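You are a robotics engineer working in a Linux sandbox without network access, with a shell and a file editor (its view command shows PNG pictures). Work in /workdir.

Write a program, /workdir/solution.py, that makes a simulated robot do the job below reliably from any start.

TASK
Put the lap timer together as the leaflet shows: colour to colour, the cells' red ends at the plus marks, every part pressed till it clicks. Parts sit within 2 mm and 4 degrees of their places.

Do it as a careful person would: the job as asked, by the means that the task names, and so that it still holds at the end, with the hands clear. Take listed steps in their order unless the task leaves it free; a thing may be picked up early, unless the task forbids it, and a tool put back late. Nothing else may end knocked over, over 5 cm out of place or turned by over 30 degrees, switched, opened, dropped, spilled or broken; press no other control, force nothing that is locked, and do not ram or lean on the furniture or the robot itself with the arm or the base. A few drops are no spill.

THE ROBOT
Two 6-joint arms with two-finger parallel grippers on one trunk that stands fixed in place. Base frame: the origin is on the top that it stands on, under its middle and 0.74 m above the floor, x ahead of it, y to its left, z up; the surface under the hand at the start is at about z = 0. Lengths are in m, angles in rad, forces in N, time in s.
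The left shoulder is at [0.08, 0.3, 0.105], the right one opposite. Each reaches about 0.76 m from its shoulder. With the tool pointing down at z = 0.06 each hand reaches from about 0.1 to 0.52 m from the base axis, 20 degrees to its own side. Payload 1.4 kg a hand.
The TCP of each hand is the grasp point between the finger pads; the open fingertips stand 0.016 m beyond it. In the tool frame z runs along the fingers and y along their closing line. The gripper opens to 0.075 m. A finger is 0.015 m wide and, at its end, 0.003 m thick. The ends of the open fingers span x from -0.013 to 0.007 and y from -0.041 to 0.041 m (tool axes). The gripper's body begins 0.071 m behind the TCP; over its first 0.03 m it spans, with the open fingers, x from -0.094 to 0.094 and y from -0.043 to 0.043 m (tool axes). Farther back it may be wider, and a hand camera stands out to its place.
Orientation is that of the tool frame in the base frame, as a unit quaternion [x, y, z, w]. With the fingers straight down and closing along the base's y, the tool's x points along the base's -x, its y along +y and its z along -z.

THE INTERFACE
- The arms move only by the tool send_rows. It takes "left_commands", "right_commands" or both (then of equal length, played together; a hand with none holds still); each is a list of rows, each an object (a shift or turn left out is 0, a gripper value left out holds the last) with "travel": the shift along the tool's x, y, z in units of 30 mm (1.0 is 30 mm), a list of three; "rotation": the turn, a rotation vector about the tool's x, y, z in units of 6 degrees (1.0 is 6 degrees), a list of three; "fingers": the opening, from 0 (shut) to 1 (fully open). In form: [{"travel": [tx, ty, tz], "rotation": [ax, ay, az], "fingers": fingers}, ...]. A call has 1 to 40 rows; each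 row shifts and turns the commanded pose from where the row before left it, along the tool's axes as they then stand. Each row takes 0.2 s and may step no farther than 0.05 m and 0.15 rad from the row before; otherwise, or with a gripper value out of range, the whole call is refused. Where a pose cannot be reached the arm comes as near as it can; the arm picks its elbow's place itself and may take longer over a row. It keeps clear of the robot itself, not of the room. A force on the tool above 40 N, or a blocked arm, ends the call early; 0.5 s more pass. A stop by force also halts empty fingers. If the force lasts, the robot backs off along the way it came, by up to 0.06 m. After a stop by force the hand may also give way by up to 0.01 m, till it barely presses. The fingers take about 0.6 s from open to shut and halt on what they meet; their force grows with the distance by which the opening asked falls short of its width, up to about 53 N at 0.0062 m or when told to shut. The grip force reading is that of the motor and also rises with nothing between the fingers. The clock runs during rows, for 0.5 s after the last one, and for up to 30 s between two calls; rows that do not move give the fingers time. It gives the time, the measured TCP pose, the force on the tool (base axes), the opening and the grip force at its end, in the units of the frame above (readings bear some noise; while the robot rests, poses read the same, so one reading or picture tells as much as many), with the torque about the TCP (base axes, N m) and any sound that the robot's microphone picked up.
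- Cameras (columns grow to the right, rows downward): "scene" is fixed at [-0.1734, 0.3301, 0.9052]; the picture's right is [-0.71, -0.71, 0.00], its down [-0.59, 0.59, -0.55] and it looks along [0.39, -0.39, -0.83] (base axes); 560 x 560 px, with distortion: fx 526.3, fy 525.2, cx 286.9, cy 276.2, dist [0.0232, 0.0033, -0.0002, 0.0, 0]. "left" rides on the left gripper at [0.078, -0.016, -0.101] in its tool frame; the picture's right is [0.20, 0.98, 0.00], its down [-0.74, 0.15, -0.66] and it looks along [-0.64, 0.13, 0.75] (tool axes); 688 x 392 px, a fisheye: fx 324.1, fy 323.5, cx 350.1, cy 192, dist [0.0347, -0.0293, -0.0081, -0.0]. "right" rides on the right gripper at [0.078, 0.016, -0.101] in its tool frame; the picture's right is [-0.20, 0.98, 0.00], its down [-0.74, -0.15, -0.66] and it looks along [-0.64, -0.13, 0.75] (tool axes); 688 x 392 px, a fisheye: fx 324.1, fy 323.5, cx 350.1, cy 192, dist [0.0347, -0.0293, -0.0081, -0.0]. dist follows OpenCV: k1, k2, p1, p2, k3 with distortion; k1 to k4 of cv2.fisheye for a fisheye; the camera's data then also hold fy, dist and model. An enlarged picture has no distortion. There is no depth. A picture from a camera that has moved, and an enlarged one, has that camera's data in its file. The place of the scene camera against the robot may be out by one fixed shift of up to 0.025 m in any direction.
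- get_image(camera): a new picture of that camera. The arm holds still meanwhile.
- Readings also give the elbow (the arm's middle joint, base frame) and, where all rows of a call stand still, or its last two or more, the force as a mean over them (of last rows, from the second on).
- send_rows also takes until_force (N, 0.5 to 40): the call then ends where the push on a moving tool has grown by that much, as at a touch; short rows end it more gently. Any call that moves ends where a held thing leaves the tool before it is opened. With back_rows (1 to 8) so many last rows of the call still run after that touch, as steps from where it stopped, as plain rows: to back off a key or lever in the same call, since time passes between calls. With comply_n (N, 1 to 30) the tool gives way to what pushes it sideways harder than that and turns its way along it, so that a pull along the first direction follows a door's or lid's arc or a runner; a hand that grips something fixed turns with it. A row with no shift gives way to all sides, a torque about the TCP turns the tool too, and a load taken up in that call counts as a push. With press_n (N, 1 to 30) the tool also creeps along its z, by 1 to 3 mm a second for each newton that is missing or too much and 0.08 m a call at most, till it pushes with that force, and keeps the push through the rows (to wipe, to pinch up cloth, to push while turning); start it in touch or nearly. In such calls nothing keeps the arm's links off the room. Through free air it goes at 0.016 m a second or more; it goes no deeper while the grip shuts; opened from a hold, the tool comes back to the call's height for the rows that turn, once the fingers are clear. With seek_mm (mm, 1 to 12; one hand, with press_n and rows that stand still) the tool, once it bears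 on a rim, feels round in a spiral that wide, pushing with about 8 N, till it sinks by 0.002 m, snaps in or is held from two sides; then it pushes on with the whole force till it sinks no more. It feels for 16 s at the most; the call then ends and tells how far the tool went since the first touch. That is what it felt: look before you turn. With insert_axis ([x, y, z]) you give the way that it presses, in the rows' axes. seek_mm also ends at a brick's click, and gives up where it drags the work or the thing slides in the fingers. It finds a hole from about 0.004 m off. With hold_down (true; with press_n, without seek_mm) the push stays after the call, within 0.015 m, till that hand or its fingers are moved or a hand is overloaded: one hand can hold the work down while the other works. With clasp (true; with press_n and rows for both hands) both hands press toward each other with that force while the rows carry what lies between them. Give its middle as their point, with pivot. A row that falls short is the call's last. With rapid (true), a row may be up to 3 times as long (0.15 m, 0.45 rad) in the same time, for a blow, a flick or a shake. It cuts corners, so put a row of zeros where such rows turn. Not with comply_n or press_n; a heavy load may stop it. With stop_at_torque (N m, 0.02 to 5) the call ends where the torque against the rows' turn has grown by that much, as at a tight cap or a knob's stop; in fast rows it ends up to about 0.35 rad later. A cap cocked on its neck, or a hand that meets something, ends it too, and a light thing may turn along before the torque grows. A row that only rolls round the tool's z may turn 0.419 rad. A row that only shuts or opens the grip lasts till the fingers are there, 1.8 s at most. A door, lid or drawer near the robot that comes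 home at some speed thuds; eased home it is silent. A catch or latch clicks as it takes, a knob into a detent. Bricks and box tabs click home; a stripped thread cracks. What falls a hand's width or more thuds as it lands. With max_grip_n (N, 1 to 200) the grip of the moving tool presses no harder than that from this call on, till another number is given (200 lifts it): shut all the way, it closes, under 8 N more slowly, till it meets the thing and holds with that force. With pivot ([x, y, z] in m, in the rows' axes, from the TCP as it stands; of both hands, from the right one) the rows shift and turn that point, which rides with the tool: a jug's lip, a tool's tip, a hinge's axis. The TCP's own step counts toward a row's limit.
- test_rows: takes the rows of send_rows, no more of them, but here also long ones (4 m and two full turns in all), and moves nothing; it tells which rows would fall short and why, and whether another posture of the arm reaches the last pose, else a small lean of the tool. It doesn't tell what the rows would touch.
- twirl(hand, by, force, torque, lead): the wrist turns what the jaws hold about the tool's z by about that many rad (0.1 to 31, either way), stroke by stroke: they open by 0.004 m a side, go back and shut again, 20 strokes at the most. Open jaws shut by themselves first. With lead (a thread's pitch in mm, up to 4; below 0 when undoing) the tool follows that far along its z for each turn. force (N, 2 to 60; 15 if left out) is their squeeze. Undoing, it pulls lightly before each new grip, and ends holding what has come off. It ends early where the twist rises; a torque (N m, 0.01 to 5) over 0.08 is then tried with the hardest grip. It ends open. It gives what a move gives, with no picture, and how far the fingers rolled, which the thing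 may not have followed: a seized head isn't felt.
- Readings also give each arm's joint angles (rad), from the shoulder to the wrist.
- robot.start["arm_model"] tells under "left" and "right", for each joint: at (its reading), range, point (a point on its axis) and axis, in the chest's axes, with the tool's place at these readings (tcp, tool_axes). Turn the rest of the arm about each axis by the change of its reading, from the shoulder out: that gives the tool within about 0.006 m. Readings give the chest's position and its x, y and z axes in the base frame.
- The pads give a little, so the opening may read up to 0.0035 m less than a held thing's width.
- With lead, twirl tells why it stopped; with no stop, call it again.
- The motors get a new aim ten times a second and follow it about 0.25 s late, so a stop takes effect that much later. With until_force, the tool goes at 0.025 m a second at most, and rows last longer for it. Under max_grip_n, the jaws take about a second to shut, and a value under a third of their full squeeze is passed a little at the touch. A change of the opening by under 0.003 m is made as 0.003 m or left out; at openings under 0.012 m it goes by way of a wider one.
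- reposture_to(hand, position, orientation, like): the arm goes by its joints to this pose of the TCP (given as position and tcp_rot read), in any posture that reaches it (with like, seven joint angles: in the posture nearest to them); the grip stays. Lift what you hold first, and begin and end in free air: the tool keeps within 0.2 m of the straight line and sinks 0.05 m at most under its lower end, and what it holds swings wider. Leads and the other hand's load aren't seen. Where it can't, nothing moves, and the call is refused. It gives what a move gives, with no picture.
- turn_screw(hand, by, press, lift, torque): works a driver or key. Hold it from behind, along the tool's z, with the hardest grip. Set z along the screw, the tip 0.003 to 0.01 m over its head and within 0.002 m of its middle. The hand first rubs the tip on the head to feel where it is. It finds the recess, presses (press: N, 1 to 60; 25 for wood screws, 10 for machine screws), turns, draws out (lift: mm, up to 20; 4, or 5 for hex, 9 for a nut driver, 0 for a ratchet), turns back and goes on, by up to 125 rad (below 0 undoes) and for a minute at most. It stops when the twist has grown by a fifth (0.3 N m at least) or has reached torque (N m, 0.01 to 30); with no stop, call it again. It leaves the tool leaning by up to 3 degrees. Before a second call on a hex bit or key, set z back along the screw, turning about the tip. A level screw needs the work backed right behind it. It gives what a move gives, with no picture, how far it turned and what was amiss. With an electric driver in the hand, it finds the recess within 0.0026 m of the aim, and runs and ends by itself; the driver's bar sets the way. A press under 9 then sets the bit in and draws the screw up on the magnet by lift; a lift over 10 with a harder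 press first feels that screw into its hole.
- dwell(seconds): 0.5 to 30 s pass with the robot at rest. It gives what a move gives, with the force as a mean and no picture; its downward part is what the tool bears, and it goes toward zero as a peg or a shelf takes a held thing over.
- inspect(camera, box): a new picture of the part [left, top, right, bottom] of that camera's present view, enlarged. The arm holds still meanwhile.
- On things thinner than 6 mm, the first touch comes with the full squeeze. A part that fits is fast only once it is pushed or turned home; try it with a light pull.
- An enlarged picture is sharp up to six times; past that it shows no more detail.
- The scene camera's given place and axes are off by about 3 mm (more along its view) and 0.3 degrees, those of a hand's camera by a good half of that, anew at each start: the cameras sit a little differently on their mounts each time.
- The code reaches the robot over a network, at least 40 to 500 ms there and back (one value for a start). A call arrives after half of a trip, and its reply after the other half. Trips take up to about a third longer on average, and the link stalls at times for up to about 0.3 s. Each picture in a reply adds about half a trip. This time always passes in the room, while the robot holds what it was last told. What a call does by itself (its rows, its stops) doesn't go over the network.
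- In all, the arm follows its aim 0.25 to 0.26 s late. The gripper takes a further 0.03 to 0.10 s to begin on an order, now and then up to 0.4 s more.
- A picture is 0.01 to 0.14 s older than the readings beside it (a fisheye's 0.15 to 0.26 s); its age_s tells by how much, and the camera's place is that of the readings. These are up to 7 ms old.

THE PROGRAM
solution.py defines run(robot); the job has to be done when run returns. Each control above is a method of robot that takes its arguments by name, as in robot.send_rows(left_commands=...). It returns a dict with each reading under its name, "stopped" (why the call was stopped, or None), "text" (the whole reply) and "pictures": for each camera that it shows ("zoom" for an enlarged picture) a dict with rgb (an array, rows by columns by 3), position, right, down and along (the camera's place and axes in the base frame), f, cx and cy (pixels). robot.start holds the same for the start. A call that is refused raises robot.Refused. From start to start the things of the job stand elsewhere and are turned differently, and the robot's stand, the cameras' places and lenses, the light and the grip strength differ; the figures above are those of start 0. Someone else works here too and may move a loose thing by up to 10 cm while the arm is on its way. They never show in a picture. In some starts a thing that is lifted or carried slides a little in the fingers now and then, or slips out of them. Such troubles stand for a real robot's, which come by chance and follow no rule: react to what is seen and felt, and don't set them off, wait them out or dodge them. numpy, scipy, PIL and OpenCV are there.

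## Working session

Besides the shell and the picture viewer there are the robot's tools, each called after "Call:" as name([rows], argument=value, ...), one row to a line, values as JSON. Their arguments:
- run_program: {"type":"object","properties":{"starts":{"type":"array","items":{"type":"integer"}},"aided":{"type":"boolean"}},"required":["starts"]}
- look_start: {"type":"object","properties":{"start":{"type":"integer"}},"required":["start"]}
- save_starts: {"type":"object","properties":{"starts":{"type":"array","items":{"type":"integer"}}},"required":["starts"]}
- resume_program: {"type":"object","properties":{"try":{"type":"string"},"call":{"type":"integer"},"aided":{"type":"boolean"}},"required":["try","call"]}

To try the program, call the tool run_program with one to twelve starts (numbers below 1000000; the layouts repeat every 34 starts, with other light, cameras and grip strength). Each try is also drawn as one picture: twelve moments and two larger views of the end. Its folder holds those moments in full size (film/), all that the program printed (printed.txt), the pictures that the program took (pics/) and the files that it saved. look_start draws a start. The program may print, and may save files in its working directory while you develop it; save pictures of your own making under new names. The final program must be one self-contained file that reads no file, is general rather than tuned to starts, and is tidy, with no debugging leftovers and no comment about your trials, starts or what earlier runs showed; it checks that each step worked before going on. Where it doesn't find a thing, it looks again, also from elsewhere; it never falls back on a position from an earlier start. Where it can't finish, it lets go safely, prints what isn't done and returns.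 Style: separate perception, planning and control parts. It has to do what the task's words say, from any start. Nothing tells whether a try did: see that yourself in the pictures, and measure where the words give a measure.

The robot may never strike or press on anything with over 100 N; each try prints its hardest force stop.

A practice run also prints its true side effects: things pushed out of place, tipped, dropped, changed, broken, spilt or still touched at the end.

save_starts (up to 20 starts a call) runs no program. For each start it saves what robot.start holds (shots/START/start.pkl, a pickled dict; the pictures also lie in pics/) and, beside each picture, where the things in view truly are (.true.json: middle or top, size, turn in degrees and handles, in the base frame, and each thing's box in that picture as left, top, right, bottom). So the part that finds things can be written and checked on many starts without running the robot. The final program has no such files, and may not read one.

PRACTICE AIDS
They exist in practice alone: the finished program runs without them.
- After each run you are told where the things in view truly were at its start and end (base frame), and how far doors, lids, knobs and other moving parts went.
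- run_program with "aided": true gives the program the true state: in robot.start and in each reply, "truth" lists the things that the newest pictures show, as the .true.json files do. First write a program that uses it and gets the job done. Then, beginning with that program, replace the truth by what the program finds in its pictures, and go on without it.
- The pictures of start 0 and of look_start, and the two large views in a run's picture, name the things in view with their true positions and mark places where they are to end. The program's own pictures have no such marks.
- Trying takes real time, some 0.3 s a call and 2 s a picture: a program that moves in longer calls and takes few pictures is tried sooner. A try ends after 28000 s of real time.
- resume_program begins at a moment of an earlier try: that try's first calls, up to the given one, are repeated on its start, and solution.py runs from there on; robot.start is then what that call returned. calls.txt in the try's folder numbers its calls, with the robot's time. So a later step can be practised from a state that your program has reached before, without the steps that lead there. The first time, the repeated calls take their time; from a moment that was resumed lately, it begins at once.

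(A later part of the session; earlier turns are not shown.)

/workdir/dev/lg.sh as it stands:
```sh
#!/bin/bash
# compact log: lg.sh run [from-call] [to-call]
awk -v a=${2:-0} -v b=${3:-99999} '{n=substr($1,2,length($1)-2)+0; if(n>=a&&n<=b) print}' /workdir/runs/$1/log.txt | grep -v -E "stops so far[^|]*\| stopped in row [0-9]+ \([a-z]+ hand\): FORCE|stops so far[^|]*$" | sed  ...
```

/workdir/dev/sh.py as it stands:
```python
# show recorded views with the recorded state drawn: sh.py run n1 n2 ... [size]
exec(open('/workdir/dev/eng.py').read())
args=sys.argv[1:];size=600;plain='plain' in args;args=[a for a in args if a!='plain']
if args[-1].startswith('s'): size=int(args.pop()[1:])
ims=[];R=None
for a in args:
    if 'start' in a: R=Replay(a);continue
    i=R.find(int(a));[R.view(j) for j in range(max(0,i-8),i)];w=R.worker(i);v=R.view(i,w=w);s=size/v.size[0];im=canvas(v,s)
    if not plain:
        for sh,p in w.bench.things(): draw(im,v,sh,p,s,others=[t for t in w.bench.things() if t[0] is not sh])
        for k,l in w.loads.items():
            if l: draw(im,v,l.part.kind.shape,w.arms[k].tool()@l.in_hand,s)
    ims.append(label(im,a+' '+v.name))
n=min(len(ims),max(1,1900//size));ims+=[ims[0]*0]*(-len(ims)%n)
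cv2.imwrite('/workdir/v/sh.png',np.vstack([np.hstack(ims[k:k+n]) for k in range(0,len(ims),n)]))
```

View /workdir/runs/020_start32/film.png

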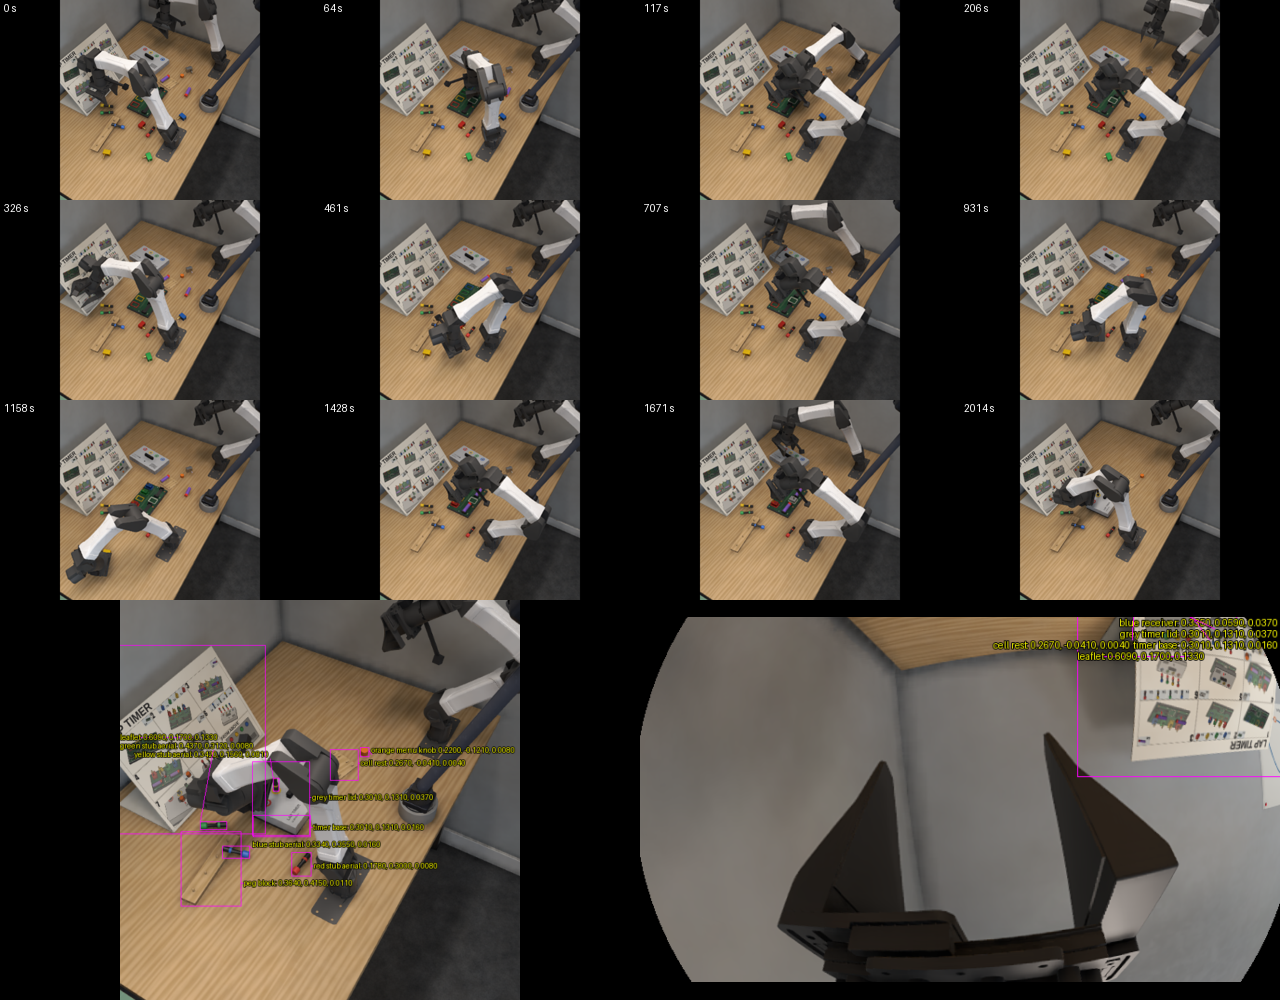

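```bash
cd /workdir && W=230 dev/lg.sh 020_start0 274 284;  W=230 dev/lg.sh 020_start0 400 440; echo; W=200 dev/lg.sh 020_start8 270 312; echo; W=230 dev/lg.sh 020_start32 436 452
```

```text
[277] examine red receiver [975, 975, 626, 592, 597, 976] q0.93 f0.97 [1.3 2.8 0.6 0.3 0.3 0.7]
[277] take red receiver right cost 4.0 tool [0.185 0.153 0.019] [0.496 -0.005 -0.868] w 0.034 0.048
[280] send_rows: right hand out of reach, approached as far as the arm can: row 3 (row 3: the arm would meet the robot's body; short by 0.004 m and 0.0 rad)
[281] send_rows: right hand out of reach, approached as far as the arm can: row 1 (row 1: the arm would meet the robot's body; short by 0.005 m and 0.0 rad)
[282] send_rows: right hand out of reach, approached as far as the arm can: row 1 (row 1: the arm would meet the robot's body; short by 0.003 m and 0.0 rad)
[282] sank False [-0.1 0.3 40.2 -0. -0.1 0.2] width 0.0477
[284] Trouble: the fingers did not get round the red receiver
[284] == red receiver loose t 628 cpu 159
[401] send_rows: heard: snap | stopped in row 4 (right hand): FORCE
[401] press 10 [0.8 -1.5 2.4 -0.3 -0.8 0.2] True
[403] == cell loose t 841 cpu 195
[406] examine cell [1134, 1126, 1129, 41, 578, 579] q0.87 f0.94 [-1.4 -1.7 -1.2 -1. 2.5 0.3]
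[406] take cell right cost 0.1 tool [0.078 -0.43 0.02] [-0.027 0. -1.] w 0.018 0.032
[411] send_rows: right hand out of reach, approached as far as the arm can: row 2 (row 2: the arm would meet the robot's body; short by 0.004 m and 0.0 rad)
[411] sank False [0.2 0.2 22. -0. 0. 0.2] width 0.0324
[413] Trouble: the fingers did not get round the cell
[413] == cell loose t 862 cpu 198
[416] examine cell [1098, 1103, 1100, 44, 539, 541] q0.84 f0.94 [-1. -0.5 -1.7 -0.2 0.3 -0.1]
[416] take cell right cost 0.1 tool [0.077 -0.43 0.021] [-0.032 0. -0.999] w 0.018 0.032
[418] send_rows: stopped in row 4 (right hand): the force on the tool passed its limit at 46 N (the readings are from after the stop) (hand on the robot's body)
[418] Trouble: the right arm was stopped: stopped in row 4 (right hand): the force on the tool passed its limit at 46 N (the readings are from after the stop) (hand on the robot's body)
[418] == cell loose t 870 cpu 201
[420] send_rows: stopped in row 5 (right hand): the arm was blocked (hand on the robot's body)
[420] Trouble: the right arm was stopped: stopped in row 5 (right hand): the arm was blocked (hand on the robot's body)
[420] == cell loose t 872 cpu 202
[423] examine cell [1175, 1169, 1170, 42, 615, 616] q0.89 f0.96 [-0. 0.2 -2. -0.2 0.5 0.1]
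[423] take cell right cost 0.4 tool [0.085 -0.427 0.02] [0.133 0. -0.991] w 0.018 0.032
[428] sank False [-0.3 -0.3 19.4 0.1 0.1 -0.3] width 0.0315
[430] Trouble: the fingers did not get round the cell
[430] == cell loose t 885 cpu 204
[434] examine cell [1237, 1197, 1195, 112, 564, 562] q0.93 f0.97 [1.7 0.6 0.5 -0.2 0.6 -0.4]
[434] take cell right cost 0.3 tool [0.085 -0.427 0.021] [0.225 -0. -0.974] w 0.018 0.032
[435] Trouble: the right arm does not follow
[435] == cell loose t 898 cpu 206
[435] Trouble: the cell has been taken up again and again
[435] == cell loose t 898 cpu 206
[438] examine cell [897, 996, 972, -135, 471, 463] q0.79 f0.93 [-3.5 -1.6 -2.3 0.5 -1.3 0.2]
[438] take cell right cost 0.4 tool [0.077 -0.431 0.02] [-0.027 0. -1.] w 0.018 0.032
[439] Trouble: the right arm does not follow
[439] == cell loose t 912 cpu 210

[270] seat yellow receiver right cost 0.0 tool [0.333 -0.151 0.046] [-0.017 -0.008 -1.] w 0.034 0.048
[271] in hand 688 q0.80 f0.93 [0. 0.8 -1.6 -0.2 -0.3 -0.1]
[272] timer 0.67 544 [0.4 0.3 0.3 0.1 0. -0.1] [0.07 0.11 0.21 0.2 0.21 0.06]
[272] off by [-2.8 -0.8 1.2 0.1 0.7 0.2]
[276] above [0.7 0.1 7.6 -0.2 0.2 -0.]
[277] touch [0.1 0.1 3.1 -0.1 0.3 0.1] False
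[279] send_rows: the right tool went since the first touch: [-0.0001, -0.0001, 0.0001]
[279] seek [0.1 -0.8 -0.1 -0.1 -0.1 -0.2] False
[280] send_rows: heard: snap | stopped in row 3 (right hand): FORCE
[280] press 10 [0. -0.3 -0.8 -0.1 -0.1 -0.] True
[282] == cell loose t 638 cpu 142
[282] Trouble: the hand can't be brought there
[282] == cell loose t 638 cpu 143
[282] Trouble: the hand can't be brought there
[282] == cell loose t 638 cpu 143
[282] Trouble: the hand can't be brought there
[282] == cell loose t 638 cpu 144
[282] Trouble: the hand can't be brought there
[282] == cell loose t 638 cpu 145
[285] examine cell [1197, 1201, 1203, 150, 471, -147] q0.95 f0.94 [-0.4 -1.9 0.4 -3. 0.8 -0.3]
[285] found [] lost ['knob']
[285] take cell right cost 0.1 tool [0.293 -0.437 0.021] [0.045 -0. -0.999] w 0.018 0.032
[291] sank False [-0.6 -1.1 0.1 -0.2 -0. 0.] width 0.0167
[293] in hand 595 q0.72 f0.78 [-0.2 0.1 0.3 0. 0.1 0.5]
[293] == cell held t 657 cpu 148
[295] seat cell right cost 0.0 tool [0.266 -0.112 0.037] [0. -0.004 -1.] w 0.018 0.032
[296] in hand 645 q0.75 f0.80 [0.5 0. -0.1 0. 0.2 -0.2]
[297] timer 0.66 574 [0. 0.5 -0.1 0.2 -0.1 0.] [0.07 0.12 0.27 0.25 0.27 0.08]
[297] off by [-0.1 -0.9 0.9 -0.6 0. 0.4]
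[305] above [0.4 -0.5 6.1 -0.3 0.1 -0.3]
[306] touch [0.5 -1.1 5.1 -0.4 -0.2 -0.3] False
[308] send_rows: heard: snap | stopped in row 4 (right hand): FORCE
[308] press 10 [0.4 -1.2 0.9 -0.3 -0.1 -0.4] True
[310] == cell loose t 680 cpu 149
[310] Trouble: the hand can't be brought there
[310] == cell loose t 680 cpu 150
[310] Trouble: the cell has been taken up again and again
[310] == cell loose t 680 cpu 150
[310] Trouble: the hand can't be brought there
[310] == cell loose t 680 cpu 150
[310] Trouble: the hand can't be brought there
[310] == cell loose t 680 cpu 151
[310] Trouble: the hand can't be brought there
[310] == cell loose t 680 cpu 151
[310] Trouble: the hand can't be brought there
[310] == cell loose t 680 cpu 152
[310] Trouble: the hand can't be brought there
[310] == cell loose t 680 cpu 152
[310] Trouble: the cell has been taken up again and again
[310] RESULT gave up the cell has been taken up again and again
[312] RESULT ['cell', 'processor', 'lid', 'red aerial', 'yellow aerial', 'green aerial', 'blue aerial', 'knob'] troubles 12 cpu 153

[438] sank False [0.5 0.8 0.8 0.1 -0.1 -0.2] width 0.033
[440] in hand 665 q0.89 f0.92 [-0.2 0.2 0.1 0.2 -0.2 0.1]
[440] == blue receiver held t 1074 cpu 241
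[442] set down right cost 3.3 tool [0.153 0.14 0.021] [0.5 0. -0.866] up [0. 0. 1.]
[445] send_rows: stopped in row 1 (right hand): the arm was blocked (hand on the robot's body)
[445] Trouble: the right arm was stopped: stopped in row 1 (right hand): the arm was blocked (hand on the robot's body)
[446] send_rows: stopped in row 2 (right hand): the arm was blocked (arm near the robot's body)
[446] == blue receiver loose t 1089 cpu 244
[447] test_rows: right hand would fall short: row 2.. (row 2: the arm would meet the robot's body; short by 0.015 m and 0.035 rad; another posture of the arm reaches the last pose)
[448] test_rows: right hand would fall short: row 2.. (row 2: the arm would meet the robot's body; short by 0.016 m and 0.035 rad; another posture of the arm reaches the last pose)
[449] test_rows: right hand would fall short: row 2.. (row 2: the arm would meet the robot's body; short by 0.016 m and 0.035 rad; another posture of the arm reaches the last pose)
[450] test_rows: right hand would fall short: row 2.. (row 2: the arm would meet the robot's body; short by 0.024 m and 0.07 rad; another posture of the arm reaches the last pose)
```

```bash
cd /workdir && W=170 dev/lg.sh 020_start7 340 502
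```

```text
[342] sank False [0.6 -0.7 1.6 -0. -0.1 -0.3] width 0.0168
[344] in hand 899 q0.83 f0.94 [0.5 -0. -2. -0. -0.2 -0.3]
[344] == cell held t 680 cpu 149
[346] seat cell left cost 0.2 tool [0.267 0.203 0.036] [-0.172 0.002 -0.985] w 0.018 0.032
[347] in hand 806 q0.85 f0.84 [1.7 0.2 -1. 0. 0.3 0.3]
[348] timer 0.71 644 [-0.2 2.3 -0.7 0.2 0. 0.1] [0.06 0.13 0.29 0.24 0.17 0.07]
[348] off by [-0.5 -4.9 1.7 -0.6 -0. -0.2]
[350] timer 0.7 653 [-0.3 2.6 -0.6 0.1 0. 0.1] [0.06 0.12 0.27 0.23 0.17 0.07]
[350] off by [0.1 -0.7 1.2 0.1 0. -0.1]
[358] above [-0.2 -1.6 6.6 -0.6 0.2 0.]
[359] touch [-0.2 -1.9 5.5 -0.9 0.1 0.1] False
[361] press 10 [0.3 -1.7 4.9 -0.8 0.1 0.2] False
[362] press 16 [-0. -2.1 4.7 -0.8 0.1 0.2] False
[363] press 24 [-0. -2.2 4.5 -1. 0.2 0.2] False
[364] send_rows: stopped in row 5 (left hand): the force on the tool passed its limit at 49 N (the readings are from after the stop)
[364] press 33 [-0.8 -1.7 4. -1. 0.1 0.5] False
[366] == cell placed t 710 cpu 151
[369] examine cell [1273, 1279, 553, 1286, 1280, 21, 551, 1, -262] q0.93 f0.98 [-0.3 1.2 3.9 0.7 -175.1 4.1]
[372] timer 0.65 666 [-0.7 0.7 -0.9 0. -0. -0.1] [0.08 0.14 0.36 0.28 0.24 0.08]
[376] press 10 [-0.6 -0.5 -0. -0.1 0.1 -0.5] True
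[377] == processor loose t 725 cpu 154
[382] examine processor [718, 291, 275, 287, 275, 594] q0.92 f0.94 [-2.3 -0.8 0.4 -0.1 1.1 0.6]
[382] take processor right cost 4.2 tool [0.197 -0.179 0.023] [-0.639 0.007 -0.769] w 0.036 0.05
[388] sank False [0.8 0.4 1.1 0.1 -0.3 0.2] width 0.0352
[390] in hand 254 q0.65 f0.92 [1. -0.4 -1.6 0.2 -0.1 -0.2]
[390] == processor held t 752 cpu 161
[392] set down right cost 3.5 tool [0.193 -0.166 0.021] [0.5 0. -0.866] up [0. 0. 1.]
[395] == processor loose t 769 cpu 163
[398] examine processor [-826, -335, -388, -398, -345, -297] q0.07 f0.50 None
[399] found [('processor', [149.0, -232.0, 20.0])] lost []
[399] Trouble: the processor is not where it was seen
[399] == processor loose t 777 cpu 169
[402] examine processor [891, 882, 842, 882, 842, 854] q0.90 f0.96 [-2.7 -2.7 -0.8 -0. 0.8 -0.3]
[402] take processor right cost 3.8 tool [0.152 -0.232 0.019] [0.517 -0.006 -0.856] w 0.028 0.042
[408] sank True [-0.4 0.1 1.5 0.1 0.2 0.] width 0.0272
[410] in hand 722 q0.78 f0.96 [1.8 -0.3 -1.5 -0.5 2.1 0.1]
[410] == processor held t 804 cpu 176
[412] set down right cost 3.0 tool [0.185 -0.16 0.022] [0.342 0. -0.94] up [0. 0. 1.]
[415] == processor loose t 816 cpu 178
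[418] examine processor [779, 779, 782, 626, 777, 631] q0.76 f0.97 [-1.4 -0.3 0.7 1.1 -0.2 -0.4]
[418] take processor right cost 0.6 tool [0.179 -0.16 0.027] [-0.193 -0.003 -0.981] w 0.036 0.05
[424] sank False [0.5 -0.6 0.7 0.1 0.2 0.] width 0.0348
[426] in hand 480 q0.59 f0.93 [-0.2 0.1 -0. -0.3 -0.1 0.2]
[426] == processor held t 832 cpu 181
[428] seat processor right cost 0.0 tool [0.267 0.13 0.043] [-0.172 0. -0.985] w 0.036 0.05
[429] in hand 386 q0.50 f0.90 [-4.2 -0.1 4.8 0.2 -3.3 0.3]
[430] timer 0.61 490 [0.3 -0.4 0.3 -0.1 -0.3 -0.1] [0.08 0.16 0.19 0.14 0.25 0.07]
[430] off by [-0. 3.5 -3.4 3.5 0. -0.5]
[432] timer 0.61 524 [-1.3 0.9 0.3 -0.2 -0.4 0.1] [0.08 0.14 0.18 0.13 0.26 0.07]
[432] off by [1.9 1.1 0.7 0.5 0.1 -0.1]
[436] above [1. 1.2 9.8 0.3 -0. -0.3]
[437] touch [0.2 0.2 0.8 0.1 0.1 -0.4] False
[438] press 10 [0.4 0.4 2. 0.4 -0.1 -0.3] False
[439] press 16 [0.3 0.7 0.3 0.4 -0.1 -0.3] False
[440] press 24 [0.6 0.5 -3.2 1.1 -0.4 -0.4] False
[441] press 33 [0.5 -1.2 -4.9 1.9 -0.8 -0.5] False
[443] == processor placed t 861 cpu 186
[448] examine processor [501, 235, 305, 228, 263, 242, 316, 271, 215] q0.41 f0.99 None
[449] Trouble: the processor is not on its seat
[449] == processor loose t 870 cpu 193
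[494] found [('processor', [245.0, 133.0, 36.0])] lost []
[494] == processor loose t 969 cpu 219
[499] examine processor [-249, 304, 341, 419, 420, 236, 208, 363, 118] q0.43 f0.96 None
[500] Trouble: the processor is not where it was seen
[500] == processor loose t 982 cpu 234
```

```bash
cd /workdir && python dev/sh.py 020_start7 418 426 429 432 448 499 020_start32 225 231 579 s600
```

```text
(no output)
```

```bash
cd /workdir && wc -l src/*.py dev/*.py && cat dev/opts.py && cat build.py
```

```text
   308 src/a_geometry.py
   170 src/b_things.py
   111 src/c_arms.py
   277 src/d_vision.py
   228 src/e_finding.py
    55 src/f_calibration.py
    76 src/g_bench.py
   220 src/h_space.py
   182 src/i_routes.py
   145 src/k_control.py
   136 src/m_worker.py
   161 src/n_survey.py
   286 src/p_handling.py
    71 src/z_job.py
    19 dev/bshapes.py
    13 dev/c1.py
    11 dev/ckl.py
    50 dev/eng.py
    11 dev/f1.py
    17 dev/f2.py
    11 dev/f3.py
    42 dev/f4.py
    22 dev/f5.py
    25 dev/f6.py
    35 dev/f7.py
     9 dev/f8.py
    19 dev/g1.py
    30 dev/geo.py
    14 dev/l1.py
    18 dev/l2.py
     9 dev/l3.py
    30 dev/lay.py
    83 dev/lib0.py
     1 dev/opts.py
    42 dev/p1.py
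    26 dev/p2.py
    22 dev/pshapes.py
    13 dev/r1.py
    49 dev/rec.py
    15 dev/sh.py
    10 dev/t1.py
    16 dev/t10.py
    12 dev/t2.py
    12 dev/t3.py
    11 dev/t4.py
    17 dev/t5.py
     5 dev/t6.py
    11 dev/t7.py
    14 dev/t8.py
    21 dev/t9.py
    22 dev/t_self.py
    32 dev/t_self2.py
    26 dev/util.py
     9 dev/v8.py
    23 dev/w1.py
     9 dev/w2.py
    23 dev/x12.py
    10 dev/x13.py
     5 dev/x_common.py
    28 dev/xj.py
  3378 total
STOP=lambda job,part: job.worker.link.readings['time_s']>2000
import sys,glob
s=''.join(open(f).read().rstrip('\n')+'\n' for f in sorted(glob.glob('/workdir/src/[a-z]_*.py')))
for extra in sys.argv[1:]: s+='\n\n'+open(f'/workdir/dev/{extra}.py').read()
open('/workdir/solution.py','w').write(s);compile(s,'solution.py','exec');print(len(s.splitlines()),'lines')
```

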